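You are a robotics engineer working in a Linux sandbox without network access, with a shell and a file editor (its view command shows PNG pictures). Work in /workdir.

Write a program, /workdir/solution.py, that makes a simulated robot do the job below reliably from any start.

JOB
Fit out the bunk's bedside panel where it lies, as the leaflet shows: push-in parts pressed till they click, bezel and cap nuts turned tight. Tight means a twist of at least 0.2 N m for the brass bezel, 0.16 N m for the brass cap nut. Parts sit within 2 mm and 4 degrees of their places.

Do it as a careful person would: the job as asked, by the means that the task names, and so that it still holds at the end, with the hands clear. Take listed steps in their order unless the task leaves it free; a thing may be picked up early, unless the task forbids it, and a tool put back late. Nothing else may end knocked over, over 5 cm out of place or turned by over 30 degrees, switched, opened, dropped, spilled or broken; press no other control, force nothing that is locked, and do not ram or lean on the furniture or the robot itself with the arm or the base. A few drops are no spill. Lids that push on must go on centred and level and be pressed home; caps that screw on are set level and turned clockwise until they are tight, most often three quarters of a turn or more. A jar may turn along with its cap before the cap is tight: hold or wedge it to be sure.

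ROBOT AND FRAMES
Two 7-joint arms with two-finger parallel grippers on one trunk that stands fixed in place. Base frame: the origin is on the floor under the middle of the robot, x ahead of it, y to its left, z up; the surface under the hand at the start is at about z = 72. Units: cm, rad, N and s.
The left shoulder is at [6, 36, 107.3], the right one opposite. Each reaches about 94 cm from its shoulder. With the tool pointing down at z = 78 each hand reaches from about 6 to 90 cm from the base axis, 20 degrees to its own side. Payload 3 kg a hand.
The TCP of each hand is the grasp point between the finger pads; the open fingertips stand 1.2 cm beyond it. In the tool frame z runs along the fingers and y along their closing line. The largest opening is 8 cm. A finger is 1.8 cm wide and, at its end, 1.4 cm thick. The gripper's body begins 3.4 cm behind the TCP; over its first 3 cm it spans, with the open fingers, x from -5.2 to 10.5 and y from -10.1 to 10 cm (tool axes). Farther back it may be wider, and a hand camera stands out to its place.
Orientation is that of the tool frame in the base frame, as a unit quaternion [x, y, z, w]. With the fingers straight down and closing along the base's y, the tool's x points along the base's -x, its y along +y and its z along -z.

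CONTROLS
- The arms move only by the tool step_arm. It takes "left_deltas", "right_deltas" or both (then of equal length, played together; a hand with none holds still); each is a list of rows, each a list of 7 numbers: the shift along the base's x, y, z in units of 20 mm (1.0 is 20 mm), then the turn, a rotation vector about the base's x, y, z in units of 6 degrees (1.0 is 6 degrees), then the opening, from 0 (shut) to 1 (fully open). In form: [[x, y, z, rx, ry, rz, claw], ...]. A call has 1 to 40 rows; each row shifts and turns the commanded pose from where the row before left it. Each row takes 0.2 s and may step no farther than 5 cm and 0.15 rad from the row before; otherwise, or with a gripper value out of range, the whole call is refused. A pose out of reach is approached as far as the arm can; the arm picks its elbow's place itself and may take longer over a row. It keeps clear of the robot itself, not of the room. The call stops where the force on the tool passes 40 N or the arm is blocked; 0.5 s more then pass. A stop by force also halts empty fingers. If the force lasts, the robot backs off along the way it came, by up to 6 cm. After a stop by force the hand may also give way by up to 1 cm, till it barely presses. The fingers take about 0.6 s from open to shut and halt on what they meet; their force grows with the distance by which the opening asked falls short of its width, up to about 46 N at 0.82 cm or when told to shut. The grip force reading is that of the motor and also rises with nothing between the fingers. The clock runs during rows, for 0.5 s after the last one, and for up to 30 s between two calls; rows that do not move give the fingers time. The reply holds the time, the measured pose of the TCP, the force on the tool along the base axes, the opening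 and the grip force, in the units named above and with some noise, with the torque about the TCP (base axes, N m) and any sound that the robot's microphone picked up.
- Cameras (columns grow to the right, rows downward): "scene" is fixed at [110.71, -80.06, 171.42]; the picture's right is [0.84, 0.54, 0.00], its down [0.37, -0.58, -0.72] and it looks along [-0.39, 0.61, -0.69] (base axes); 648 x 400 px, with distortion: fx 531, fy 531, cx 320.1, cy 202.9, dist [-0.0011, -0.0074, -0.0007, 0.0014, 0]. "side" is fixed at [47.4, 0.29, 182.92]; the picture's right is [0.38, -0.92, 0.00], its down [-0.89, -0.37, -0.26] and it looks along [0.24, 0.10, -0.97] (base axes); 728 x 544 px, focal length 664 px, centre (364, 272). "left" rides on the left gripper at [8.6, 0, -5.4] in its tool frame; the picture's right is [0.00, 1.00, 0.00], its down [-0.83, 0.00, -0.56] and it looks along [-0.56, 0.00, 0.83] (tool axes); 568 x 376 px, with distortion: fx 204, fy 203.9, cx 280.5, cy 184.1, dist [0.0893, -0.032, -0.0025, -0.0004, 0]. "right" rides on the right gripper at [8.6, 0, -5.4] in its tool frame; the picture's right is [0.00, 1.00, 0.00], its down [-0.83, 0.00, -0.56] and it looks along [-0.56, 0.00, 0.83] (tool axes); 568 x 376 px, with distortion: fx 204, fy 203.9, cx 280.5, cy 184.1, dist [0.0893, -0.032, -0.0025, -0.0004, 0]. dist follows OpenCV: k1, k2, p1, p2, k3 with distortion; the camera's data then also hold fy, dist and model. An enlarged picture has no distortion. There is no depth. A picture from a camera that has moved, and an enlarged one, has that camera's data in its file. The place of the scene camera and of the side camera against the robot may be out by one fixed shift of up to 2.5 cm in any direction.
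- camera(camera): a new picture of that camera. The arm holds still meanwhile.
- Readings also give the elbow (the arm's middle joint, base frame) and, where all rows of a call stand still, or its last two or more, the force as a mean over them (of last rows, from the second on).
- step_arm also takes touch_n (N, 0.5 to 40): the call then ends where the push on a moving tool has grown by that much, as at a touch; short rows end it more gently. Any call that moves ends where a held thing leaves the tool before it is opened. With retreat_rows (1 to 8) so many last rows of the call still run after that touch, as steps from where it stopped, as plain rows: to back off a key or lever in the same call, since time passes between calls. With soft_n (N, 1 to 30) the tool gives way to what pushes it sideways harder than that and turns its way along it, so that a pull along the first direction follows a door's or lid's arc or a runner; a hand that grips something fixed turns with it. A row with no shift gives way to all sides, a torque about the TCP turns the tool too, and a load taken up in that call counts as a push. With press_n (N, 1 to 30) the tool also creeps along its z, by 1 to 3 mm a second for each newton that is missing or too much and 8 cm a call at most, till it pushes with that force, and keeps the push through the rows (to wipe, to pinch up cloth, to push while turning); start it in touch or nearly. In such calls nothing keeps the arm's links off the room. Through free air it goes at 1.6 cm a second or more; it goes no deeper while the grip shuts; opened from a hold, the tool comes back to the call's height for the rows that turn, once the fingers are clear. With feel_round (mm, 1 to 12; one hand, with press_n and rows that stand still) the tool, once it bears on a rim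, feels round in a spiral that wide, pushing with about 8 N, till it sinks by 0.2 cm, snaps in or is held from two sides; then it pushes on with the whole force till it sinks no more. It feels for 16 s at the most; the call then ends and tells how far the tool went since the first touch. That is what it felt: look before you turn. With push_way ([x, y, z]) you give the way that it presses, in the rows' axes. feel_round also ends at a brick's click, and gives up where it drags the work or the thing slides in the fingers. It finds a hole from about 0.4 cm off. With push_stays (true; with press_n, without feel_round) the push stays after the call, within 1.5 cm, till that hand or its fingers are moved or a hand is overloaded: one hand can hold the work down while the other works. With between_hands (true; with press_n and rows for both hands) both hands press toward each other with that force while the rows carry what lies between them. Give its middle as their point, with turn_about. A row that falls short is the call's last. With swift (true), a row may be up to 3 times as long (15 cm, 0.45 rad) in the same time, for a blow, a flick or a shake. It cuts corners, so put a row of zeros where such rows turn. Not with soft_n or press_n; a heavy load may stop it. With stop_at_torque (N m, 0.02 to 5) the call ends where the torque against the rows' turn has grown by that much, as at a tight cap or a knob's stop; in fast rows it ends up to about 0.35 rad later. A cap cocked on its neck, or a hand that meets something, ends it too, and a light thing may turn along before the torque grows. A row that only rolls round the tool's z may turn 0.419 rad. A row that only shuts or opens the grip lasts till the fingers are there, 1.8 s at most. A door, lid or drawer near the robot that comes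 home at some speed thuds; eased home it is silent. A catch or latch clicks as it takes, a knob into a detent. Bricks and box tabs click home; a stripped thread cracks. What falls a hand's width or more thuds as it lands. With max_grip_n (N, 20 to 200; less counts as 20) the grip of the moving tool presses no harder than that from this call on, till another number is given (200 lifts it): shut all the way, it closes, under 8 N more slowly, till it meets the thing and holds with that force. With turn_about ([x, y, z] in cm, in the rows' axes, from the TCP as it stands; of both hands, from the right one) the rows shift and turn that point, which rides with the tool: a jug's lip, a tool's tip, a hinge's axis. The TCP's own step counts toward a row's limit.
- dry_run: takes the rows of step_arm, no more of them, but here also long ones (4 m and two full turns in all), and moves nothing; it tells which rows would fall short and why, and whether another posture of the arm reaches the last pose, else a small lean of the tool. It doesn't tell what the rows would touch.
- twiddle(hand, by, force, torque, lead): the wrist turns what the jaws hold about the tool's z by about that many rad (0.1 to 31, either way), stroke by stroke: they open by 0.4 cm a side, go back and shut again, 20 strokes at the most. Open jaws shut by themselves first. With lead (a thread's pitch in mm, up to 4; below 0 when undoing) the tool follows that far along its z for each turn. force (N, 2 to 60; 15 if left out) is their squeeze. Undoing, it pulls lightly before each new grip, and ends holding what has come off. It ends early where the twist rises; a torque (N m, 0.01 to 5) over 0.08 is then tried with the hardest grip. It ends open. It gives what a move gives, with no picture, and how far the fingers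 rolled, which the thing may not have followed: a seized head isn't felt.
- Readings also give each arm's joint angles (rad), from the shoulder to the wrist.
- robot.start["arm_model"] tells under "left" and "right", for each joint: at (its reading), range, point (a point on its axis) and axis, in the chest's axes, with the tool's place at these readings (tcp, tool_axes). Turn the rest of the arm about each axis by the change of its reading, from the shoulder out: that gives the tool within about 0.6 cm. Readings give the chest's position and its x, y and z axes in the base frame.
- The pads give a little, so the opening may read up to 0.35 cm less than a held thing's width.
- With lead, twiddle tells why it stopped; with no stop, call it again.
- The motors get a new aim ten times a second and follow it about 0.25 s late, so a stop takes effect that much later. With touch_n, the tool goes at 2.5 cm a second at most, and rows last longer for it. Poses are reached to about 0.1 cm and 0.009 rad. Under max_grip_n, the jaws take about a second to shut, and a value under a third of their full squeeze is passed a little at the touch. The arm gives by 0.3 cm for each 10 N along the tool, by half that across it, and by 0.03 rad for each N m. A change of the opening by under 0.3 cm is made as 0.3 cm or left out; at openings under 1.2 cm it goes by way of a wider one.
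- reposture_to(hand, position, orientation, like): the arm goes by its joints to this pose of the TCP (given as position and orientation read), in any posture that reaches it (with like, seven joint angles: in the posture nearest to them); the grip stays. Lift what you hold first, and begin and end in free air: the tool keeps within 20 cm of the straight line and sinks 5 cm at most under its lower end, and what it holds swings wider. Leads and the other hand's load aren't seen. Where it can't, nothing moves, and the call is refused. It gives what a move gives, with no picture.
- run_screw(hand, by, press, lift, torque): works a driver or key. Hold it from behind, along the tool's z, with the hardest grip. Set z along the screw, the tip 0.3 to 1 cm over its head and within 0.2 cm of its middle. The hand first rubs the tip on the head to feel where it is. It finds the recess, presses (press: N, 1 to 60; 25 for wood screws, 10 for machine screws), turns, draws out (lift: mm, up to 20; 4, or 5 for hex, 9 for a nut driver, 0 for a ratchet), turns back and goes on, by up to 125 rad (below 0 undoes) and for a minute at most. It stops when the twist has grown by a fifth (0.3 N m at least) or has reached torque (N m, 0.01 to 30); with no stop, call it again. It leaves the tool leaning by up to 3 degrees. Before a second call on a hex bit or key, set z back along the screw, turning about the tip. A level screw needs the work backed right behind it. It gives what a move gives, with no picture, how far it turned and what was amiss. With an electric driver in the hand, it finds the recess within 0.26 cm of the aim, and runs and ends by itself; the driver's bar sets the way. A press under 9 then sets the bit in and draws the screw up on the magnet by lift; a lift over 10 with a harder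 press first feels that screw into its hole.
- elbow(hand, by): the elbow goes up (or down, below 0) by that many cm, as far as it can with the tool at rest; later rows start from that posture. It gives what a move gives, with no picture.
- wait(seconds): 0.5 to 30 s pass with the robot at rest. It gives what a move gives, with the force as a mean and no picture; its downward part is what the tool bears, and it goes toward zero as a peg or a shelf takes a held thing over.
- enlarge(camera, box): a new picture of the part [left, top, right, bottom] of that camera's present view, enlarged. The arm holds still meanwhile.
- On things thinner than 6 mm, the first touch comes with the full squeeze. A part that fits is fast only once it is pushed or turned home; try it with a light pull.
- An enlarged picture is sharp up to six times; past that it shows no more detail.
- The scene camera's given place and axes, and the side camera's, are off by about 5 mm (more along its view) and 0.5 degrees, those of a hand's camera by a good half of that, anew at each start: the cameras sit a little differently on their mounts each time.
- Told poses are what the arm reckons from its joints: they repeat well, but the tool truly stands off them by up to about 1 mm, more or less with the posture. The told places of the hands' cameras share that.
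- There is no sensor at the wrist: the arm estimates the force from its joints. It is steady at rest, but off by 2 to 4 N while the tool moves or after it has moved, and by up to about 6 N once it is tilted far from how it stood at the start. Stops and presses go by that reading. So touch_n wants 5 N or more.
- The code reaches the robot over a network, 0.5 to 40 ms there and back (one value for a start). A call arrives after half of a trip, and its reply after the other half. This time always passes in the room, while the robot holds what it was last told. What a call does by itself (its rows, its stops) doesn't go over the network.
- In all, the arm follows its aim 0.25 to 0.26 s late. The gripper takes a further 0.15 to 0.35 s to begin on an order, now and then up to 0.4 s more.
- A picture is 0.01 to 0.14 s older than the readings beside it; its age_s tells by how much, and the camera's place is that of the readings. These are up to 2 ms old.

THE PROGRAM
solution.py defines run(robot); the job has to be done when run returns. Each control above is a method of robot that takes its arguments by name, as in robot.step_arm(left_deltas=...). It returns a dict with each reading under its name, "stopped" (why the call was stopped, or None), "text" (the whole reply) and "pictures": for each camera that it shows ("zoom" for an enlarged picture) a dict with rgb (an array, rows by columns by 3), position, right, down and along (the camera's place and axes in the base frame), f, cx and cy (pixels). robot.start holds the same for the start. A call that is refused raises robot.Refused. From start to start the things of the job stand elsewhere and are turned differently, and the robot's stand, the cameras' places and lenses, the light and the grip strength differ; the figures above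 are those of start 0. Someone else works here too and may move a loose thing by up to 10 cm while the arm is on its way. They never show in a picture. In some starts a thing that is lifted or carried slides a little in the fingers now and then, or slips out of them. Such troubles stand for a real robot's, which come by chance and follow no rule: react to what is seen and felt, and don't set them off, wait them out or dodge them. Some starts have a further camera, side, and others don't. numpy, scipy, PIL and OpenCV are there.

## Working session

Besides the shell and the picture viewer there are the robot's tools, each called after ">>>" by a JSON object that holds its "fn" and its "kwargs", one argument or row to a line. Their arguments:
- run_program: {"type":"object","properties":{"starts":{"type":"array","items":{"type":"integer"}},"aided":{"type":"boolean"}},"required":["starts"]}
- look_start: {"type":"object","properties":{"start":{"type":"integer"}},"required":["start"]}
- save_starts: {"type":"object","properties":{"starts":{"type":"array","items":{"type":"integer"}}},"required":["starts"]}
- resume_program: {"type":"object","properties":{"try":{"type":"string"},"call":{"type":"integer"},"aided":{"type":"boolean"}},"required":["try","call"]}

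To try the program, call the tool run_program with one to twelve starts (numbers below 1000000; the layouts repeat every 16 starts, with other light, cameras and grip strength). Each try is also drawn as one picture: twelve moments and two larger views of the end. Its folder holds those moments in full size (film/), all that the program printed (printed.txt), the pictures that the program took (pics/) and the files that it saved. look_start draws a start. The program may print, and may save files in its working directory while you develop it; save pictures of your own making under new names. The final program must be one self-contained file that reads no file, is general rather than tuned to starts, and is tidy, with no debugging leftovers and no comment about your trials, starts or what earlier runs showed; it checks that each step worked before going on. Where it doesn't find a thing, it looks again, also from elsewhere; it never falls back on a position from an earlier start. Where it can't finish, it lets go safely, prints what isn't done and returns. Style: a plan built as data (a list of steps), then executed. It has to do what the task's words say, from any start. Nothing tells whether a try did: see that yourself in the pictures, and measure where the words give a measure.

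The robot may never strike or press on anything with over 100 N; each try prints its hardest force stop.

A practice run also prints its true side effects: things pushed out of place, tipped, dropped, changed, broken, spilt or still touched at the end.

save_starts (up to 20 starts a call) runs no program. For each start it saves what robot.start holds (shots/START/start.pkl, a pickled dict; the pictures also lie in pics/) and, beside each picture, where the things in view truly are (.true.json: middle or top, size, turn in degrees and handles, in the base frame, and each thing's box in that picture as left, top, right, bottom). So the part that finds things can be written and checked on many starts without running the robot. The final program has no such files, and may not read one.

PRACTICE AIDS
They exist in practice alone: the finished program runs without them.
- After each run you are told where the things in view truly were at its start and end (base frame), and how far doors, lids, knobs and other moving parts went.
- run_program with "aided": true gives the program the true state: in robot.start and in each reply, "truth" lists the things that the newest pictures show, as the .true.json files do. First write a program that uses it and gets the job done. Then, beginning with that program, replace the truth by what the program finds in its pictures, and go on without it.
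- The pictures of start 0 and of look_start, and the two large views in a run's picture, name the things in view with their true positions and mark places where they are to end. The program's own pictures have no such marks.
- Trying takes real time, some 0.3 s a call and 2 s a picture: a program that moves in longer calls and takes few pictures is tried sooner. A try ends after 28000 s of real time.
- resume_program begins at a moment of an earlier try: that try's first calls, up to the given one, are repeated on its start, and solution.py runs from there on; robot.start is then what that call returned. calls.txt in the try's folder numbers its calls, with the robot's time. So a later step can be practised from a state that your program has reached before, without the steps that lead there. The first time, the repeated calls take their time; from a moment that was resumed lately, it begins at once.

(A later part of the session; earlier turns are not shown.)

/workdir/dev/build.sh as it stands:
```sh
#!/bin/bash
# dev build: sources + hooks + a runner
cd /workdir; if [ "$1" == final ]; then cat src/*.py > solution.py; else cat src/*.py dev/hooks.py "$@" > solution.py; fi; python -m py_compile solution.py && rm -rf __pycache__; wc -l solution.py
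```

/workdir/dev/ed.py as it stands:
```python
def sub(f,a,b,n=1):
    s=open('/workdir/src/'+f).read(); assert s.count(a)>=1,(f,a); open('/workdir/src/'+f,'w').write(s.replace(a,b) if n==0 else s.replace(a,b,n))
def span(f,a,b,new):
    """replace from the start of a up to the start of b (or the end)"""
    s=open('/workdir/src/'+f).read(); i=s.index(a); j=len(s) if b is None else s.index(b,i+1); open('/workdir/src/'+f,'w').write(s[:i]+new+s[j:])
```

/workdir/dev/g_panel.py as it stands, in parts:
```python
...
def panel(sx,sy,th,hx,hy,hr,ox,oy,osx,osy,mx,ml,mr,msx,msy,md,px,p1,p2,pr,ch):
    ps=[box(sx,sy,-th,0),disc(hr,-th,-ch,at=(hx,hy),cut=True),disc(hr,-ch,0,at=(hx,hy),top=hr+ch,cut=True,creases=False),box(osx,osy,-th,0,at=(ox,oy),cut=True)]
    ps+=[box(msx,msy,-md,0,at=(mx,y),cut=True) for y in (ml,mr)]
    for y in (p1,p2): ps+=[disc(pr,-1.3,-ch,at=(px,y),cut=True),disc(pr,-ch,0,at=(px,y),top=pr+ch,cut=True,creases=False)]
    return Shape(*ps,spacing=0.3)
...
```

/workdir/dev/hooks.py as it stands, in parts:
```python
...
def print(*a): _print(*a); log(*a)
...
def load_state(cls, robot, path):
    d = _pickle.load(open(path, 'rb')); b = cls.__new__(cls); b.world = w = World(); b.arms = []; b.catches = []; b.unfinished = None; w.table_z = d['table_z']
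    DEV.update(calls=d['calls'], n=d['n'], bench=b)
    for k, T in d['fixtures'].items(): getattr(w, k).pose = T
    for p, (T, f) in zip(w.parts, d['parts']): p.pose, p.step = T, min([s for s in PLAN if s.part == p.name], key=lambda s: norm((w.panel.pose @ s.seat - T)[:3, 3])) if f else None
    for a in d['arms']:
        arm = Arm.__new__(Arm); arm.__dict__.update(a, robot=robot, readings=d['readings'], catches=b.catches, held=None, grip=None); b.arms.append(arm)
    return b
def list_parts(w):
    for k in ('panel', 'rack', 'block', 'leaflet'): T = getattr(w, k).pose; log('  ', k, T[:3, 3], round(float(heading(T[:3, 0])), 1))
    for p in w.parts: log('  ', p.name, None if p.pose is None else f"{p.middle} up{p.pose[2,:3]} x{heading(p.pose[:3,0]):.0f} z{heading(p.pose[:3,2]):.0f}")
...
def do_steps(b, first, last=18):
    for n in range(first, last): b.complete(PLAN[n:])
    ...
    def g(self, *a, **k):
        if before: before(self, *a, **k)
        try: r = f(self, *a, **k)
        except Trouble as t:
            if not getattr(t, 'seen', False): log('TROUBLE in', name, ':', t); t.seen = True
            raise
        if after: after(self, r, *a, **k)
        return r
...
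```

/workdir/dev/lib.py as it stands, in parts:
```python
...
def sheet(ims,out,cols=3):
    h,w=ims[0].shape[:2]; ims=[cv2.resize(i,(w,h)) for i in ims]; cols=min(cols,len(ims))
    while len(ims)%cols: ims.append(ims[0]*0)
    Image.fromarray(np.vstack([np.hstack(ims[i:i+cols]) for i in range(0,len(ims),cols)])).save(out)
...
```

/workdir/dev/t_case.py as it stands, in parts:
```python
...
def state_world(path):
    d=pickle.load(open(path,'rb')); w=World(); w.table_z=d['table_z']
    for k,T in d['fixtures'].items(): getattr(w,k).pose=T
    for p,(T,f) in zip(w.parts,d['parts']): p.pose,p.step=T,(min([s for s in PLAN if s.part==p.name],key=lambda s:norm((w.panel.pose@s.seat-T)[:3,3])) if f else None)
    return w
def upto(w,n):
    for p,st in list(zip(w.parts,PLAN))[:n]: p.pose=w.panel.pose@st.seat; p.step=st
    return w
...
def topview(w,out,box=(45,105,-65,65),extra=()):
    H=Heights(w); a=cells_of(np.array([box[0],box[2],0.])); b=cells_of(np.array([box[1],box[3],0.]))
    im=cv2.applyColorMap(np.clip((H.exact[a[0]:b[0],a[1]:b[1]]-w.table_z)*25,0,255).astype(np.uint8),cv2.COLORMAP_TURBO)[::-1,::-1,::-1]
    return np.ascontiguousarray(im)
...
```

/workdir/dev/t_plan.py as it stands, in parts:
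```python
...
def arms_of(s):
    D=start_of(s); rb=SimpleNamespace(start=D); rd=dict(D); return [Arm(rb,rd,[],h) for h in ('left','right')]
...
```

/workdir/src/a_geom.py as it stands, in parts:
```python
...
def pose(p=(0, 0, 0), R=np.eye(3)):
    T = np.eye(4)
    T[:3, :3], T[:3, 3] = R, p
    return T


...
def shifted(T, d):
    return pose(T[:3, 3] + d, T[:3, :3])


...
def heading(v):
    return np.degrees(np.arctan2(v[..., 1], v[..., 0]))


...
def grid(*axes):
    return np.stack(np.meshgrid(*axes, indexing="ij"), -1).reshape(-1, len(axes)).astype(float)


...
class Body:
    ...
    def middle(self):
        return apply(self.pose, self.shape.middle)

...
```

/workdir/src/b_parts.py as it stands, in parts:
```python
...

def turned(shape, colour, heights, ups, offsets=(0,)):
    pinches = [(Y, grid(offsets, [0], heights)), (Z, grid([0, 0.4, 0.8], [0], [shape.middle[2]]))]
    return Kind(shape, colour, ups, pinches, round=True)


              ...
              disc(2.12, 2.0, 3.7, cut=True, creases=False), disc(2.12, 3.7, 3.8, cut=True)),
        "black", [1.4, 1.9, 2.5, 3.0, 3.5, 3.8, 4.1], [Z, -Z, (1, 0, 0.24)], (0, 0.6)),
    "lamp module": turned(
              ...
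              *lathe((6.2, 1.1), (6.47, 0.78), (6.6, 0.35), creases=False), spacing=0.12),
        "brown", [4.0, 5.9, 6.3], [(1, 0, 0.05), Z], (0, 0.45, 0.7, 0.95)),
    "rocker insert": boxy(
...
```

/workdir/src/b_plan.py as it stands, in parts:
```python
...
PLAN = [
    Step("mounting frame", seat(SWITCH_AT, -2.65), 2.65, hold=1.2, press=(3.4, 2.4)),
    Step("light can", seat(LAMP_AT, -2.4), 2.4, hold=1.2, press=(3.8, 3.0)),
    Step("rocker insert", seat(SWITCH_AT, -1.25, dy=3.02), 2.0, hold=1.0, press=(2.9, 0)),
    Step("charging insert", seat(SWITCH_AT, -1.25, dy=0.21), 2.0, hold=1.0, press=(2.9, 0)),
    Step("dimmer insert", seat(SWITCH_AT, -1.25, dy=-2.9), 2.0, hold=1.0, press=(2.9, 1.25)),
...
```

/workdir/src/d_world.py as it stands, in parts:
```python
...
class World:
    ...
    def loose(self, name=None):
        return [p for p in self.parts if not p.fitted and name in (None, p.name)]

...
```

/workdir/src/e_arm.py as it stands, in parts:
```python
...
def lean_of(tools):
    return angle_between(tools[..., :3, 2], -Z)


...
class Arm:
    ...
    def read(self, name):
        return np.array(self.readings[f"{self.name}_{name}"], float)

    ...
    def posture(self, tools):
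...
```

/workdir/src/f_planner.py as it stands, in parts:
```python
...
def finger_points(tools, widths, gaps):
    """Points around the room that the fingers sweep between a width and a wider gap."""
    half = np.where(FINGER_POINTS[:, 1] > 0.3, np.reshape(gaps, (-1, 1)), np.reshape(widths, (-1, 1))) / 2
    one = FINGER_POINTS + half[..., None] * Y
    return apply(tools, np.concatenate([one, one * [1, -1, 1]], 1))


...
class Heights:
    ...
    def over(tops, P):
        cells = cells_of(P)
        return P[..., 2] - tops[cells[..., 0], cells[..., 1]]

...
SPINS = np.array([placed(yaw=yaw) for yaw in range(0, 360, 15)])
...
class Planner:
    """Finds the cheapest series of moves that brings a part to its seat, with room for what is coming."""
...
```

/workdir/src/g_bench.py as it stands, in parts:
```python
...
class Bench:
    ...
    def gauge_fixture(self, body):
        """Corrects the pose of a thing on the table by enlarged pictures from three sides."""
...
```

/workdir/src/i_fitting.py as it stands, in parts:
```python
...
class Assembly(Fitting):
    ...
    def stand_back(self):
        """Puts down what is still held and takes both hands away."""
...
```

```bash
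cd /workdir; cat dev/hooks.py dev/r_all.py dev/t_plan.py dev/t_case.py; cat dev/tr.sh dev/seg.sh
```

```text
# ===== DEV HOOKS =====
import pickle as _pickle, time as _time, os as _os, traceback as _tb
from PIL import Image as _Image
np.set_printoptions(precision=2, suppress=True, linewidth=200)
DEV = dict(n=0, calls=0, bench=None, tag='', verbose=True)
_print = print
_logf = open('log.txt', 'w', buffering=1)
def log(*a): _print(*a, file=_logf)
def print(*a): _print(*a); log(*a)
def _f(T): return f"{T[:3,3]} y{swing_and_yaw(T)[1]:.1f} t{-np.degrees(np.arcsin(np.clip(T[2,0],-1,1))):.1f} r{np.degrees(np.arcsin(np.clip(T[2,1],-1,1))):.1f}"
_call = Arm.call
def _logged(self, control, **k):
    r = _call(self, control, **k); DEV['calls'] += 1
    opts = {a: b for a, b in k.items() if not a.endswith('deltas')}
    rows = len(k.get(self.name + '_deltas', []))
    extra = [l.replace("the commanded pose now lies on the row's line, as far along as the tool got","").replace("the force on the tool changed by as much as was asked","TOUCH") for l in r["text"].split("\n") if not l.split(":")[0].strip().startswith(("left_", "right_", "chest", "clock", "left joints", "right joints", "stops so far"))]
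    if control != 'enlarge' or 'heard' in r['text']: log(f"   #{DEV['calls']} {r['clock']:.0f}s {self.name[0]} {control[:4]}{rows} {opts or ''} -> {_f(self.pose)} w{self.opening:.2f} F{self.read('contact_force')} M{self.read('wrist_torque')}", '|'.join(extra)[:420])
    return r
Arm.call = _logged
_picture = Arm.picture
def _saved(self, box):
    v = _picture(self, box); DEV['n'] += 1; v.number = DEV['n']
    name = f"v{DEV['n']:03d}"
    _Image.fromarray(v.rgb).save(name + '.png')
    w = DEV['bench'].world
    _pickle.dump(dict(arm=self.name, focal=v.focal, centre=v.centre, tool=v.tool, opening=self.opening, mount=self.mount, table_rgb=self.table_rgb,
                      held=w.parts.index(self.held) if self.held else None, grip=self.grip, table_z=w.table_z, tag=DEV['tag'],
                      fixtures={k: getattr(w, k).pose for k in ('panel', 'jig', 'rack', 'block', 'leaflet')},
                      parts=[(p.pose, p.fitted) for p in w.parts], truth=self.readings.get('truth')), open(name + '.pkl', 'wb'))
    log(f"   #{DEV['calls']} {name} {self.name[0]} zoom{v.focal/204:.1f} {DEV['tag']}")
    return v
Arm.picture = _saved
_best = Fitter.best
def _best_logged(self):
    f = _best(self)
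    if DEV['verbose']: log(f"      fit {[b.name for b in self.bodies][:2]} views{[getattr(v,'number',0) for v in self.views]} shift{f.twist[:3]} turn{np.degrees(f.twist[3:6])} q{f.quality:.2f} len{f.length:.0f}", f.twist[6:9] if len(f.twist) > 6 else '')
    return f
Fitter.best = _best_logged
_identify = identify
def identify(scan, blob, names):
    DEV['verbose'] = False; t = _time.process_time()
    m = _identify(scan, blob, names); DEV['verbose'] = True
    log(f"      identify {list(HUES)[blob.hue]} {blob.area:.0f} at{blob.middle}:", m and f"{m.name} {apply(m.pose, KINDS[m.name].shape.middle)} up{m.pose[2,:3]} x{heading(m.pose[:3,0]):.0f} z{heading(m.pose[:3,2]):.0f} score{m.score:.1f} cover{m.cover:.2f} q{m.quality:.2f} sight{m.in_sight:.2f} good={m.good}", f"{_time.process_time()-t:.1f}s")
    return m
_init = Bench.__init__
def _init_logged(self, robot):
    _init(self, robot); DEV['bench'] = self
Bench.__init__ = _init_logged
def dump_state(bench, name):
    w = bench.world
    _pickle.dump(dict(calls=DEV['calls'], n=DEV['n'], table_z=w.table_z, fixtures={k: getattr(w, k).pose for k in ('panel', 'jig', 'rack', 'block', 'leaflet')},
        parts=[(p.pose, p.fitted) for p in w.parts], readings={k: v for k, v in bench.arms[0].readings.items() if k != 'pictures'},
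        arms=[{k: getattr(a, k) for k in ('lens', 'told_offset', 'mount', 'table_rgb', 'asked', 'parked', 'shoulder', 'name', 'side')} for a in bench.arms]), open(name + '.state', 'wb'))
    log('STATE', name, 'after call', DEV['calls'])
def load_state(cls, robot, path):
    d = _pickle.load(open(path, 'rb')); b = cls.__new__(cls); b.world = w = World(); b.arms = []; b.catches = []; b.unfinished = None; w.table_z = d['table_z']
    DEV.update(calls=d['calls'], n=d['n'], bench=b)
    for k, T in d['fixtures'].items(): getattr(w, k).pose = T
    for p, (T, f) in zip(w.parts, d['parts']): p.pose, p.step = T, min([s for s in PLAN if s.part == p.name], key=lambda s: norm((w.panel.pose @ s.seat - T)[:3, 3])) if f else None
    for a in d['arms']:
        arm = Arm.__new__(Arm); arm.__dict__.update(a, robot=robot, readings=d['readings'], catches=b.catches, held=None, grip=None); b.arms.append(arm)
    return b
def list_parts(w):
    for k in ('panel', 'rack', 'block', 'leaflet'): T = getattr(w, k).pose; log('  ', k, T[:3, 3], round(float(heading(T[:3, 0])), 1))
    for p in w.parts: log('  ', p.name, None if p.pose is None else f"{p.middle} up{p.pose[2,:3]} x{heading(p.pose[:3,0]):.0f} z{heading(p.pose[:3,2]):.0f}")
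def describe(m,p):
    return f"{m.arm.name[0]} g{m.grasp[:3,3]} w{m.width:.2f} | {_f(p.pose@m.grasp)} -> {'SEAT' if m.place.step else 'DRAG' if not m.width else 'block' if m.place.host else 'put'} {_f(m.goal@m.grasp)} cost {m.cost:.1f}{' ROUGH' if m.rough else ''}"
def do_steps(b, first, last=18):
    for n in range(first, last): b.complete(PLAN[n:])
def _wrap(cls, name, before=None, after=None):
    f = getattr(cls, name)
    def g(self, *a, **k):
        if before: before(self, *a, **k)
        try: r = f(self, *a, **k)
        except Trouble as t:
            if not getattr(t, 'seen', False): log('TROUBLE in', name, ':', t); t.seen = True
            raise
        if after: after(self, r, *a, **k)
        return r
    setattr(cls, name, g)
def _inpanel(self, part):
    T = inv(self.world.panel.pose) @ part.pose
    return f"{T[:3,3]} tilt{angle_between(T[:3,2],Z):.1f}"
_wrap(Assembly, 'carry', before=lambda s, move: log('MOVE', move.part.name, describe(move, move.part)))
_wrap(Assembly, 'sight', after=lambda s, r, arm, part, *a: part.kind.mistakes and log('      doubts', part.doubts))
_wrap(Assembly, 'enter', after=lambda s, r, arm, move: log('      entered', _inpanel(s, arm.held), 'room', r[1], 'home', _f(r[0])))
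_wrap(Assembly, 'let_go', before=lambda s, arm, part, gap: log('      let go at', _inpanel(s, part)))
_wrap(Assembly, 'fit', after=lambda s, r, *a: log('FITTED', r))
_wrap(Assembly, 'recover', before=lambda s, *a: log('RECOVER'))
def truth(b, *names):
    r = b.arms[0].robot.camera(camera='scene'); DEV['calls'] += 1
    log('   TRUE', '; '.join(f"{t['name']} {t['centre']} yaw{t['yaw']} tilt{t['tilt']} z{t['foot_top_z']}" for t in r.get('truth', []) if any(n in t['name'] for n in names)), [l for l in r['text'].split('\n') if 'heard' in l] or '')
    return r
_wrap(Assembly, 'complete', before=lambda s, steps: log('=== STEP', 18 - len(steps), steps[0].part, f"cpu{_time.process_time():.0f}"), after=lambda s, r, steps: dump_state(s, f's{19 - len(steps)}'))
_wrap(Assembly, 'survey', after=lambda s, r: (list_parts(s.world), dump_state(s, 's0')))
_wrap(Assembly, 'seated', after=lambda s, r, arm, part, step: log('      seated', r, _inpanel(s, part), s.catches))
_wrap(Assembly, 'press_home', before=lambda s, part, *a: log('PRESS', part.name))
_wrap(Assembly, 'next_move')
_wrap(Assembly, 'find', before=lambda s, name: all(p.pose is None for p in s.world.loose(name)) and log('SEARCH', name))
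_wrap(Part, 'forget', before=lambda p: p.pose is not None and log('FORGET', p.name, p.middle))
_run = run
def run(robot):
    try: _run(robot)
    except Exception: print(_tb.format_exc()[-900:])
    L = open('log.txt').read().split('\n')
    _print(f"calls {DEV['calls']} pics {DEV['n']} cpu {_time.process_time():.0f}", {k: sum(k in l for l in L) for k in ('MOVE', 'TROUBLE', 'SEARCH', 'PRESS', 'heard: pop', 'at 40 N')})
from lib import *
def true_world(s):
    w=World(); yc=YC[s]
    w.set_panel(placed(72,yc,75.15)); w.rack.pose=placed(78.25,yc+32,72); w.block.pose=placed(80,yc-29.5,72)
    w.leaflet.pose=placed(96,yc,72)
    T=truth_of(s)
    for p in w.parts:
        t=[t for t in T if t['name']==p.name]
        if t: p.pose=true_pose(t[0]); T.remove(t[0])
    return w
def arms_of(s):
    D=start_of(s); rb=SimpleNamespace(start=D); rd=dict(D); return [Arm(rb,rd,[],h) for h in ('left','right')]
def describe(m,p):
    a=p.pose@m.grasp; b=m.goal@m.grasp
    f=lambda T:f"{np.round(T[:3,3],1)} yaw{swing_and_yaw(T)[1]:.0f} tilt{-np.degrees(np.arcsin(T[2,0])):.0f} slack{m.arm.posture(T).slack:.2f}"
    return f"{m.arm.name[0]} g{np.round(m.grasp[:3,3],2)} w{m.width:.2f} | {f(a)} -> {'SEAT' if m.place.step else 'DRAG' if not m.width else 'block' if m.place.host else 'put'} {f(b)} cost {m.cost:.1f}{' ROUGH' if m.rough else ''}"

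def bench_of(w,s):
    b=Assembly.__new__(Assembly); b.world=w; b.arms=arms_of(s); b.find=lambda name:[p for p in w.loose(name) if p.pose is not None]; return b
def walk(b,first=0,last=18,quiet=True):
    for n in range(first,last):
        if not b.find(PLAN[n].part): print('  no pose',PLAN[n].part); p=b.world.loose(PLAN[n].part)[0]; p.pose=b.world.panel.pose@PLAN[n].seat; p.step=PLAN[n]; continue
        for i in range(6):
            t=time.time()
            try: m=b.make_room(PLAN[n:]) or b.next_move(PLAN[n:])
            except Trouble as e:
                print('  NO PLAN',e,f'{time.time()-t:.1f}s'); p=b.world.loose(PLAN[n].part)[0]; p.pose=b.world.panel.pose@PLAN[n].seat; p.step=PLAN[n]; break
            p=m.part
            if not quiet or not m.place.step and (p.name!=PLAN[n].part or m.rough or i>0) or m.cost>16 or time.time()-t>5: print(' ',n,p.name[-12:].ljust(12),describe(m,p),f'{time.time()-t:.1f}s')
            p.pose=m.goal
            if m.place.step: p.step=m.place.step; break
if __name__=='__main__':
  import os
  for s in map(int,sys.argv[1:]):
    w=true_world(s); print('START',s)
    f=glob.glob(f'../runs/*_start{s}/s0.state')
    if f:
        d=pickle.load(open(sorted(f)[-1],'rb'))
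        for k in ('leaflet','rack','block'): getattr(w,k).pose=d['fixtures'][k]
        for p,(T,_) in zip(w.parts,d['parts']):
            if p.name=='peg': p.pose=T
    walk(bench_of(w,s),quiet=not os.environ.get('ALL'))
from t_plan import *
import pickle
def state_world(path):
    d=pickle.load(open(path,'rb')); w=World(); w.table_z=d['table_z']
    for k,T in d['fixtures'].items(): getattr(w,k).pose=T
    for p,(T,f) in zip(w.parts,d['parts']): p.pose,p.step=T,(min([s for s in PLAN if s.part==p.name],key=lambda s:norm((w.panel.pose@s.seat-T)[:3,3])) if f else None)
    return w
def upto(w,n):
    for p,st in list(zip(w.parts,PLAN))[:n]: p.pose=w.panel.pose@st.seat; p.step=st
    return w
def chain(w,arms,p,st):
    for i in range(5):
        t=time.time(); m=Planner(w,arms,p,st).plan()
        if m is None: print('  NO PLAN',p.name,p.middle,f'{time.time()-t:.1f}s'); return False
        print(' ',p.name[-12:].ljust(12),describe(m,p),f'roll{np.degrees(np.arcsin((p.pose@m.grasp)[2,1])):.0f} {time.time()-t:.1f}s'); p.pose=m.goal
        if m.place.step: return True
def topview(w,out,box=(45,105,-65,65),extra=()):
    H=Heights(w); a=cells_of(np.array([box[0],box[2],0.])); b=cells_of(np.array([box[1],box[3],0.]))
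    im=cv2.applyColorMap(np.clip((H.exact[a[0]:b[0],a[1]:b[1]]-w.table_z)*25,0,255).astype(np.uint8),cv2.COLORMAP_TURBO)[::-1,::-1,::-1]
    return np.ascontiguousarray(im)
if __name__=='__main__':
    w=state_world('../runs/023_start1/s17.state'); chain(w,arms_of(1),w.loose('peg')[0],PLAN[17]); ims=[topview(state_world('../runs/023_start1/s17.state'),0)]
    w=state_world('../runs/023_start9/s7.state'); ims.append(topview(w,0)); chain(w,arms_of(9),w.loose('opal lens')[0],PLAN[7])
    w=upto(true_world(10),13); ims.append(topview(w,0)); chain(w,arms_of(10),w.parts[13],PLAN[13])
    for s in (13,15):
        w=upto(true_world(s),6); ims.append(topview(w,0)); chain(w,arms_of(s),w.parts[6],PLAN[6])
    sheet([cv2.resize(i,None,fx=.65,fy=.65) for i in ims],'/tmp/a.png',2)
#!/bin/bash
# troubles of a run with what led to them: tr.sh 023_start3 [before] [max]
grep -B${2:-3} "TROUBLE" runs/$1/log.txt | sed "s/ M\[[^]]*\]//; s/'push_way': \[0, 0, -1\]//; s/  */ /g; s/the commanded pose.*//" | cut -c1-250 | head -${3:-40}
#!/bin/bash
# seg.sh run 'pattern' before after [width]: the log round the first match
n=$(grep -n -m1 "$2" runs/$1/log.txt | cut -d: -f1); sed -n "$((n-$3>0?n-$3:1)),$((n+$4))p" runs/$1/log.txt | sed "s/ M\[[^]]*\]//; s/'push_way': \[0, 0, -1\]//; s/  */ /g; s/the commanded pose.*//" | cut -c1-${5:-220}
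```

```bash
cd /workdir/dev; cat > t_peg.py <<'E'
from t_case import *
import itertools
for f in sorted(glob.glob('../runs/*_start*/s0.state'),key=lambda f:(int(f.split('start')[1].split('/')[0]),f)):
    if '023' not in f: continue
    w=state_world(f); y=w.panel.pose[1,3]
    print(f[8:20], 'yc%.1f'%y, *[f"| {np.round(p.middle,1)} z{heading(p.pose[:3,2]):.0f} up{p.pose[2,2]:.2f}" if p.pose is not None else None for p in w.loose('peg')])
w=state_world('../runs/023_start1/s0.state')
sheet([cv2.resize(topview(w,0),None,fx=.9,fy=.9)],'/tmp/a.png',1)
E
python t_peg.py
```

```text
023_start1/s yc16.5 | [83.8 -6.7 73. ] z-77 up0.05 | [ 87.7 -19.8  73. ] z77 up0.05
023_start2/s yc6.5 | [ 92.1 -32.3  72.9] z21 up0.05 | [ 73.7 -20.8  72.9] z-35 up0.05
023_start3/s yc-8.5 | [ 72.4 -42.4  72.9] z-27 up0.05 | [ 87.8 -24.8  72.9] z-8 up0.05
023_start4/s yc6.4 | [88.3 17.9 73. ] z160 up0.05 | [ 87.1 -21.8  73. ] z54 up0.05
023_start5/s yc-8.5 | [ 75.7 -40.   73. ] z-85 up0.05 | [ 80.8 -32.3  73. ] z179 up0.05
023_start6/s yc-13.5 | [ 58.6 -54.7  72.9] z-9 up0.05 | [ 56.  -31.1  72.9] z77 up0.05
023_start7/s yc6.5 | [ 72.  -16.7  73. ] z-28 up0.05 | [ 92.2 -19.8  73. ] z-171 up0.05
023_start8/s yc1.5 | [ 86.9 -10.4  72.9] z-106 up0.05 | [ 76.3 -34.6  72.9] z119 up0.05
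023_start9/s yc-8.5 | [ 66.8 -54.3  73. ] z-67 up0.05 | [ 72.4 -34.7  73. ] z71 up0.05
023_start11/ yc-3.5 | [ 68.3 -37.7  73. ] z-165 up0.05 | [ 89.7 -26.5  73. ] z-116 up0.05
023_start12/ yc-3.5 | [ 62.3 -57.6  72.9] z-32 up0.05 | [ 86.9 -21.7  72.9] z-100 up0.05
023_start14/ yc-3.5 | [ 78.2 -51.   73. ] z128 up0.05 | [ 70.5 -41.3  73. ] z-132 up0.05
```

View /tmp/a.png

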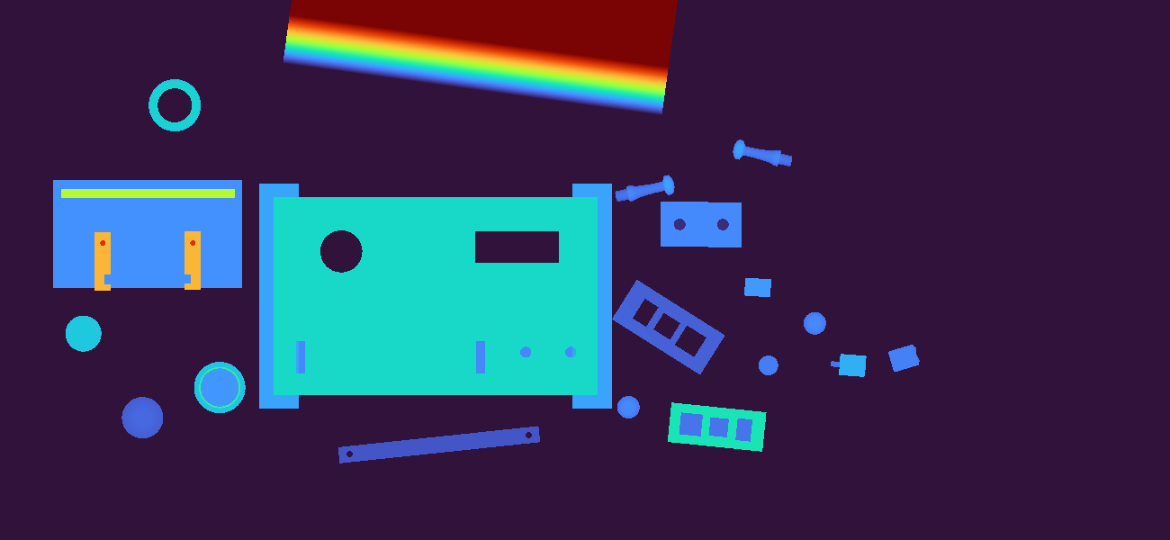

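```bash
cd /workdir/dev; cat > t_peg.py <<'E'
from t_case import *
for st in ('s0','s17'):
    w=state_world(f'../runs/023_start1/{st}.state')
    if st=='s0': upto(w,16)
    p=min(w.loose('peg'),key=lambda p:abs(p.middle[1]+6.7)); arms=arms_of(1)
    pl=Planner(w,arms,p,PLAN[17]); G=pl.grasps
    print(st,np.round(p.pose,2)[:3].tolist(), len(G.tools), (G.widths>6).sum())
    for shift in ([0,-3.5,0],[0,-6,0],[1,-6,0],[0,0,0]):
        T=shifted(p.pose,np.array(shift,float)); tools=(T@SPINS)[:,None]@G.tools
        leans=lean_of(tools); k,g=np.nonzero((leans<61)&(abs(tools[...,2,1])<0.55))
        P=arms[1].posture(tools[k,g]); ok=np.isfinite(P.cost); k,g=k[ok],g[ok]
        room,_=pl.heights.room(arms[1],tools[k,g],G.widths[g],G.gaps[g])
        fingers=pl.heights.over(pl.heights.tight,finger_points(tools[k,g],G.widths[g],G.gaps[g])).min(1)-0.1
        print(' ',shift,len(k))
        for i in np.argsort(-room)[:4]: print('     room %.2f tips %.2f lean %.0f roll %.0f w%.2f gap%.1f'%(room[i],fingers[i],leans[k[i],g[i]],np.degrees(np.arcsin(tools[k[i],g[i],2,1])),G.widths[g[i]],G.gaps[g[i]]),np.round(G.tools[g[i],:3,3],2),'slack %.2f'%P.slack[ok][i])
E
python t_peg.py
```

```text
s0 [[-0.01, -0.98, 0.22, 83.09], [0.05, -0.22, -0.97, -3.5], [1.0, -0.0, 0.05, 72.78]] 454 144
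  [0, -3.5, 0] 575
     room 0.01 tips 0.01 lean 15 roll 3 w6.60 gap7.6 [0.8 0.  3.3] slack 1.88
     room 0.01 tips 0.01 lean 15 roll -3 w6.60 gap7.6 [0.8 0.  3.3] slack 1.88
     room -0.02 tips -0.02 lean 15 roll -3 w6.60 gap7.6 [0.8 0.  3.3] slack 1.67
     room -0.02 tips -0.02 lean 15 roll 3 w6.60 gap7.6 [0.8 0.  3.3] slack 1.67
  [0, -6, 0] 607
     room -0.39 tips -0.39 lean 15 roll -3 w6.60 gap7.6 [0.8 0.  3.3] slack 1.89
     room -0.39 tips -0.39 lean 15 roll 3 w6.60 gap7.6 [0.8 0.  3.3] slack 1.89
     room -0.53 tips -0.53 lean 30 roll 3 w6.60 gap7.6 [0.8 0.  3.3] slack 4.75
     room -0.53 tips -0.53 lean 30 roll -3 w6.60 gap7.6 [0.8 0.  3.3] slack 4.75
  [1, -6, 0] 574
     room 0.01 tips 0.01 lean 15 roll 3 w6.60 gap7.6 [0.8 0.  3.3] slack 1.72
     room 0.01 tips 0.01 lean 15 roll -3 w6.60 gap7.6 [0.8 0.  3.3] slack 1.72
     room -0.02 tips -0.02 lean 15 roll 3 w6.60 gap7.6 [0.8 0.  3.3] slack 1.51
     room -0.02 tips -0.02 lean 15 roll -3 w6.60 gap7.6 [0.8 0.  3.3] slack 1.51
  [0, 0, 0] 592
     room -1.43 tips -1.43 lean 31 roll -15 w1.19 gap3.2 [0.95 0.   4.  ] slack 0.74
     room -1.43 tips -1.43 lean 31 roll 15 w1.19 gap3.2 [0.95 0.   4.  ] slack 0.74
     room -1.67 tips -1.67 lean 31 roll 15 w1.28 gap3.2 [0.7 0.  4. ] slack 0.63
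     room -1.67 tips -1.67 lean 31 roll -15 w1.28 gap3.2 [0.7 0.  4. ] slack 0.63
s17 [[-0.01, -0.98, 0.22, 83.09], [0.05, -0.22, -0.97, -3.5], [1.0, -0.0, 0.05, 72.78]] 454 144
  [0, -3.5, 0] 575
     room 0.01 tips 0.01 lean 15 roll 3 w6.60 gap7.6 [0.8 0.  3.3] slack 1.88
     room 0.01 tips 0.01 lean 15 roll -3 w6.60 gap7.6 [0.8 0.  3.3] slack 1.88
     room -0.02 tips -0.02 lean 15 roll -3 w6.60 gap7.6 [0.8 0.  3.3] slack 1.67
     room -0.02 tips -0.02 lean 15 roll 3 w6.60 gap7.6 [0.8 0.  3.3] slack 1.67
  [0, -6, 0] 607
     room -0.39 tips -0.39 lean 15 roll 3 w6.60 gap7.6 [0.8 0.  3.3] slack 1.89
     room -0.39 tips -0.39 lean 15 roll -3 w6.60 gap7.6 [0.8 0.  3.3] slack 1.89
     room -0.53 tips -0.53 lean 30 roll -3 w6.60 gap7.6 [0.8 0.  3.3] slack 4.75
     room -0.53 tips -0.53 lean 30 roll 3 w6.60 gap7.6 [0.8 0.  3.3] slack 4.75
  [1, -6, 0] 574
     room 0.01 tips 0.01 lean 15 roll -3 w6.60 gap7.6 [0.8 0.  3.3] slack 1.72
     room 0.01 tips 0.01 lean 15 roll 3 w6.60 gap7.6 [0.8 0.  3.3] slack 1.72
     room -0.02 tips -0.02 lean 15 roll -3 w6.60 gap7.6 [0.8 0.  3.3] slack 1.51
     room -0.02 tips -0.02 lean 15 roll 3 w6.60 gap7.6 [0.8 0.  3.3] slack 1.51
  [0, 0, 0] 592
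     room -1.43 tips -1.43 lean 31 roll -15 w1.19 gap3.2 [0.95 0.   4.  ] slack 0.74
     room -1.43 tips -1.43 lean 31 roll 15 w1.19 gap3.2 [0.95 0.   4.  ] slack 0.74
     room -1.67 tips -1.67 lean 31 roll 15 w1.28 gap3.2 [0.7 0.  4. ] slack 0.63
     room -1.67 tips -1.67 lean 31 roll -15 w1.28 gap3.2 [0.7 0.  4. ] slack 0.63
```

```bash
cd /workdir/dev; python - <<'E'
from ed import *
sub('b_parts.py','''def turned(shape, colour, heights, ups, offsets=(0,)):
    pinches = [(Y, grid(offsets, [0], heights)), (Z, grid([0, 0.4, 0.8], [0], [shape.middle[2]]))]''','''def turned(shape, colour, heights, ups, offsets=(0, 0.6), end_offsets=(0, 0.4, 0.8)):
    pinches = [(Y, grid(offsets, [0], heights)), (Z, grid(end_offsets, [0], [shape.middle[2]]))]''')
import re
s=open('../src/b_parts.py').read()
s=s.replace('], (0, 0.6)),',']),').replace('(0, 0.45, 0.7, 0.95)),','(0, 0.45, 0.7, 0.95), (0.5, 0.8, 1.05)),')
open('../src/b_parts.py','w').write(s)
E
grep -n "0.6))\|1.05" ../src/b_parts.py; python t_peg.py | head -12; cat lib.py | head -20; time python t_plan.py 1 | cut -c1-200
```

```text
110:        "brown", [4.0, 5.9, 6.3], [(1, 0, 0.05), Z], (0, 0.45, 0.7, 0.95), (0.5, 0.8, 1.05)),
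s0 [[-0.01, -0.98, 0.22, 83.09], [0.05, -0.22, -0.97, -3.5], [1.0, -0.0, 0.05, 72.78]] 444 134
  [0, -3.5, 0] 555
     room 0.26 tips 0.26 lean 15 roll -3 w6.60 gap7.6 [1.05 0.   3.3 ] slack 1.93
     room 0.26 tips 0.26 lean 15 roll 3 w6.60 gap7.6 [1.05 0.   3.3 ] slack 1.93
     room 0.22 tips 0.22 lean 15 roll -3 w6.60 gap7.6 [1.05 0.   3.3 ] slack 1.66
     room 0.22 tips 0.22 lean 15 roll 3 w6.60 gap7.6 [1.05 0.   3.3 ] slack 1.66
  [0, -6, 0] 587
     room 0.09 tips 0.09 lean 15 roll 3 w6.60 gap7.6 [1.05 0.   3.3 ] slack 2.16
     room 0.09 tips 0.09 lean 15 roll -3 w6.60 gap7.6 [1.05 0.   3.3 ] slack 2.16
     room -0.05 tips -0.05 lean 15 roll 3 w6.60 gap7.6 [1.05 0.   3.3 ] slack 1.91
     room -0.05 tips -0.05 lean 15 roll -3 w6.60 gap7.6 [1.05 0.   3.3 ] slack 1.91
  [1, -6, 0] 554
"""development helpers: load the modules into one namespace, load saved pictures"""
import glob, pickle, json, sys, time
from types import SimpleNamespace
from PIL import Image
for _f in sorted(glob.glob('/workdir/src/*.py')):
    exec(compile(open(_f).read(), _f, 'exec'), globals())
np.set_printoptions(precision=3, suppress=True, linewidth=170)
YC=[6.5,16.5,6.5,-8.5,6.5,-8.5,-13.5,6.5,1.5,-8.5,-3.5,-3.5,-3.5,-3.5,-3.5,1.5]
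def start_of(s): return pickle.load(open(f'/workdir/shots/{s}/start.pkl','rb'))
def fake_arms(s):
    D=start_of(s); out={}
    for h in ('left','right'):
        out[h]=SimpleNamespace(name=h,mount=MOUNT.copy(),opening=8,told_offset=D[h+'_position']-(camera_pose(D['pictures'][h])@inv(MOUNT))[:3,3],white=np.ones(3))
    return out
def old_view(f,arms):
    d=pickle.load(open(f+'.pkl','rb')); d['rgb']=np.array(Image.open(f+'.png').convert('RGB')); a=arms[d['cam']]; a.opening=d[d['cam']+'_w']
    v=View(d,a); v.name=f.split('/')[-1]; return v
def truth_of(s):
    out=[]
    for c in ('scene','side','left','right'):
START 1
  0 peg          r g[ 2.47 -0.53  5.85] w0.00 | [84.9 -9.  75.5] yaw30 tilt15 slack0.94 -> DRAG [ 85.5 -12.4  75.5] yaw30 tilt15 slack1.36 cost 12.0 ROUGH 9.6s
  2 ocker insert r g[0.9 0.  1.8] w2.40 | [ 65.2 -35.6  73.7] yaw107 tilt30 slack15.14 -> put [63.4 -0.3 77. ] yaw-60 tilt-60 slack7.36 cost 12.1 8.2s
  3 rging insert r g[0.9 0.  1.8] w2.00 | [ 73.  -19.6  73.9] yaw87 tilt30 slack10.83 -> put [63.4 -0.3 77. ] yaw-60 tilt-60 slack7.36 cost 11.9 8.3s
  4 immer insert r g[ 0.9 -0.   2.3] w2.36 | [ 64.4 -29.   74.1] yaw86 tilt-45 slack13.64 -> put [63.4 -0.3 77.4] yaw120 tilt45 slack9.29 cost 12.0 7.1s
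  9 brass bezel  l g[-0.4   0.11  2.88] w5.80 | [92.8 45.4 74.9] yaw-168 tilt-34 slack0.51 -> put [65.7 54.8 74.9] yaw134 tilt-34 slack17.29 cost 12.8 ROUGH 4.1s
  12 book bar     l g[-3.  -0.   1.6] w1.80 | [55.2 19.1 73.6] yaw-84 tilt0 slack26.80 -> put [66.  57.5 73.6] yaw-90 tilt0 slack15.48 cost 11.1 0.3s
  16 peg          r g[1.01 0.27 3.3 ] w6.60 | [ 84.1 -10.2  74. ] yaw-167 tilt-15 slack1.61 -> put [ 66.  -21.5  74. ] yaw30 tilt0 slack17.22 cost 22.5 13.3s
  16 peg          r g[0.92 0.25 4.  ] w1.17 | [ 65.7 -20.9  73.9] yaw120 tilt-42 slack16.28 -> block [ 79.7 -16.3  76.4] yaw75 tilt45 slack6.66 cost 14.0 12.2s
  16 peg          r g[0.  0.  6.3] w2.20 | [ 80.  -15.4  78.7] yaw30 tilt-0 slack3.46 -> SEAT [65.8  6.5 80. ] yaw90 tilt-0 slack7.04 cost 6.3 6.1s
  17 peg          r g[ 1.01 -0.27  3.3 ] w6.60 | [ 87.5 -19.8  74. ] yaw167 tilt-15 slack0.92 -> put [ 66.  -21.4  74. ] yaw0 tilt-0 slack17.27 cost 22.7 6.1s
  17 peg          r g[ 0.92 -0.25  4.  ] w1.17 | [ 66.  -22.2  73.9] yaw-90 tilt-42 slack15.84 -> block [ 79.7 -16.3  76.4] yaw75 tilt45 slack6.66 cost 14.0 4.9s
real	1m25.338s
user	1m20.716s
sys	0m0.531s
```

```bash
cd /workdir; grep -h "STATE s16" runs/023_start14/log.txt runs/023_start12/log.txt; ls dev/r_*.py; cat dev/r_all.py | head -5; cat > dev/r_tmp.py <<'E'
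def _run(robot):
    b = load_state(Assembly, robot, '/workdir/runs/023_start14/s16.state')
    b.gauge_fixture(b.world.block); list_parts(b.world)
    do_steps(b, 16)
    b.stand_back()
E
python - <<'E'
s=open('/workdir/dev/r_all.py').read()
print(s)
E
```

```text
STATE s16 after call 639
STATE s16 after call 607
dev/r_all.py
dev/r_survey.py
dev/r_x1.py
dev/r_x2.py
_run = run
def run(robot):
    try: _run(robot)
    except Exception: print(_tb.format_exc()[-900:])
    L = open('log.txt').read().split('\n')
_run = run
def run(robot):
    try: _run(robot)
    except Exception: print(_tb.format_exc()[-900:])
    L = open('log.txt').read().split('\n')
    _print(f"calls {DEV['calls']} pics {DEV['n']} cpu {_time.process_time():.0f}", {k: sum(k in l for l in L) for k in ('MOVE', 'TROUBLE', 'SEARCH', 'PRESS', 'heard: pop', 'at 40 N')})
```

```bash
cd /workdir; cat > dev/r_tmp.py <<'E'
def run(robot):
    b = load_state(Assembly, robot, '/workdir/runs/023_start14/s16.state')
    b.gauge_fixture(b.world.block); list_parts(b.world)
    do_steps(b, 16)
    b.stand_back()
E
dev/build.sh dev/r_tmp.py dev/r_all.py; ls runs/023_start14 | head -8
```

```text
2217 solution.py
calls.txt
film
film.png
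log.txt
pics
printed.txt
s0.state
s1.state
```

>>> {"fn": "resume_program", "kwargs": {
  "try": "023_start14",
  "call": 639
}}

```text
start 14: the program ran to its end; ended at 1670 s after 95 calls; force stops 0; side effects: none; picture: runs/024_start14/film.png
truly, at the start (base frame, cm): opal lens middle [92.6, 30.5, 72.6], turned -50.0 degrees; ledge board middle [83.4, 28.5, 74.9], turned -90.0 degrees; book bar middle [57.2, 1.7, 72.5], turned -97.0 degrees; light can middle [64.8, 21.2, 73.9], turned 124.0 degrees; lamp module middle [66.6, 31.2, 73.4], turned -135.0 degrees; brass bezel middle [58.1, 37.3, 73.5], turned 127.0 degrees; mounting frame middle [58.6, -28.7, 73.7], turned -60.0 degrees; rocker insert middle [55.4, -40.4, 72.8], turned 168.0 degrees; charging insert middle [87.1, -16.0, 73.0], turned 68.0 degrees; dimmer insert middle [63.3, -43.5, 73.2], turned -10.0 degrees; switch cover middle [71.4, -32.5, 72.6], turned -101.0 degrees; dimmer knob middle [82.0, -44.3, 72.8], turned 138.0 degrees; left ledge bracket middle [75.9, 33.5, 76.7], turned -90.0 degrees; brass cap nut middle [67.4, -49.3, 72.9], turned -171.0 degrees; right ledge bracket middle [75.9, 23.5, 76.7], turned -90.0 degrees; brass cap nut middle [59.2, -54.8, 72.9], turned -140.0 degrees
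truly, at the end (base frame, cm): opal lens middle [76.9, 7.1, 77.4], turned 163.0 degrees; ledge board middle [63.2, 1.6, 77.6], turned -90.0 degrees; book bar middle [67.3, 1.6, 80.6], turned -90.0 degrees; light can middle [77.0, 7.1, 74.6], turned -67.0 degrees; lamp module middle [77.0, 7.1, 76.1], turned 64.0 degrees; brass bezel middle [77.0, 7.1, 76.9], turned 163.0 degrees; mounting frame middle [77.5, -12.4, 74.2], turned -90.0 degrees; rocker insert middle [77.5, -9.4, 75.4], turned -90.0 degrees; charging insert middle [77.5, -12.2, 75.4], turned -90.0 degrees; dimmer insert middle [77.5, -15.3, 75.9], turned -91.0 degrees; switch cover middle [77.5, -12.4, 75.7], turned -90.0 degrees; dimmer knob middle [77.5, -15.3, 77.6], turned 152.0 degrees; left ledge bracket middle [65.3, 11.6, 78.0], turned -90.0 degrees; brass cap nut middle [67.3, 11.6, 82.0], turned -179.0 degrees; right ledge bracket middle [65.2, -8.4, 78.0], turned -90.0 degrees; brass cap nut middle [67.2, -8.4, 82.0], turned 164.0 degrees
calls 734 pics 194 cpu 39 {'MOVE': 4, 'TROUBLE': 0, 'SEARCH': 0, 'PRESS': 0, 'heard: pop': 0, 'at 40 N': 0}
```

```bash
cd /workdir; grep -v "zoom\|   fit " runs/024_start14/log.txt | sed "s/ M\[[^]]*\]//; s/'push_way': \[0, 0, -1\]//; s/  */ /g" | grep -A14 "entered\|block \[\|^ peg" | grep "press_n\|entered\|seated\|MOVE\|block\|let go" | cut -c1-210
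```

```text
 block [ 80.12 -33.01 72.13] 0.0
MOVE peg r g[ 0.95 -0. 4. ] w1.17 | [ 70.09 -41.76 74. ] y-132.1 t-42.2 r-0.0 -> block [ 79.65 -36.24 76.53] y60.0 t45.0 r0.0 cost 14.3
 #663 1551s r step8 {'press_n': 8, , 'soft_n': 3} -> [ 79.67 -36.14 76.6 ] y60.4 t45.5 r-0.7 w1.08 F[-1.7 -0.5 3.9] 
 entered [ 8.16 -31.8 -2.6 ] tilt0.5 room True home [ 79.69 -36.08 76.54] y60.3 t45.1 r-0.3
 #664 1552s r step6 {'press_n': 3, , 'soft_n': 3} -> [ 79.68 -36.14 76.6 ] y60.4 t45.4 r-0.6 w1.08 F[-2.1 -0.5 4. ] 
 let go at [ 8.16 -31.81 -2.6 ] tilt0.4
MOVE peg r g[-0. 0. 6.3] w2.20 | [ 80.12 -35.41 78.83] y-30.0 t-0.0 r0.0 -> SEAT [ 65.85 -13.54 80.11] y104.9 t-0.0 r-0.0 cost 6.2
 entered [-6.2 -9.78 -0.88] tilt0.2 room True home [ 65.82 -13.32 80.13] y104.9 t0.2 r1.0
 #683 1586s r step9 {'press_n': 20, , 'soft_n': 6} -> [ 66.04 -13.16 80.47] y104.1 t-0.6 r1.0 w2.00 F[-3.6 -2. 19.2] 
 #684 1591s r step21 {'press_n': 25, , 'soft_n': 6} -> [ 65.85 -13.35 80.03] y104.8 t0.5 r0.5 w2.00 F[-2.2 -3.7 23.6] heard: snap
 #685 1592s r step6 {'press_n': 3, , 'soft_n': 3} -> [ 65.85 -13.35 80.04] y105.0 t0.6 r0.7 w2.00 F[ 1.3 -1.4 5.8] 
 let go at [-6.13 -9.79 -1.49] tilt0.5
 seated True [ -6.2 -10. -1.4] tilt0.0 [True]
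MOVE peg r g[0.95 0. 4. ] w1.17 | [ 77.78 -50.52 74. ] y128.2 t-42.2 r0.0 -> block [ 79.65 -36.24 76.53] y60.0 t45.0 r0.0 cost 14.3
 entered [ 8.15 -31.85 -2.64] tilt0.4 room True home [ 79.62 -36.18 76.53] y60.0 t45.0 r0.5
 #707 1628s r step6 {'press_n': 3, , 'soft_n': 3} -> [ 79.64 -36.2 76.56] y60.1 t45.3 r0.1 w1.07 F[0. 0. 2.7] 
 let go at [ 8.16 -31.85 -2.64] tilt0.5
MOVE peg r g[0. 0. 6.3] w2.20 | [ 80.12 -35.41 78.83] y-30.0 t-0.0 r0.0 -> SEAT [ 65.85 -18.54 80.11] y134.9 t-0.0 r0.0 cost 6.2
 entered [ -6.08 -14.91 -0.94] tilt0.1 room True home [ 65.8 -18.4 80.08] y135.0 t0.2 r0.5
 #726 1657s r step9 {'press_n': 20, , 'soft_n': 6} -> [ 66.03 -18.4 80.13] y135.0 t0.1 r0.4 w2.03 F[-2.5 -2.8 19. ] heard: snap
 #727 1659s r step6 {'press_n': 3, , 'soft_n': 3} -> [ 65.9 -18.34 80.12] y134.8 t-1.1 r-0.1 w2.03 F[ 1.3 -0.5 3.9] 
 let go at [ -5.94 -14.84 -1.35] tilt1.4
 seated True [ -6.2 -15. -1.4] tilt0.0 [True]
```

```bash
cd /workdir; dev/build.sh dev/r_all.py; df -h /workdir | tail -1; du -sh runs
```

```text
2212 solution.py
/dev/vda        252G  3.4G   78G   5% /
1.9G	runs
```

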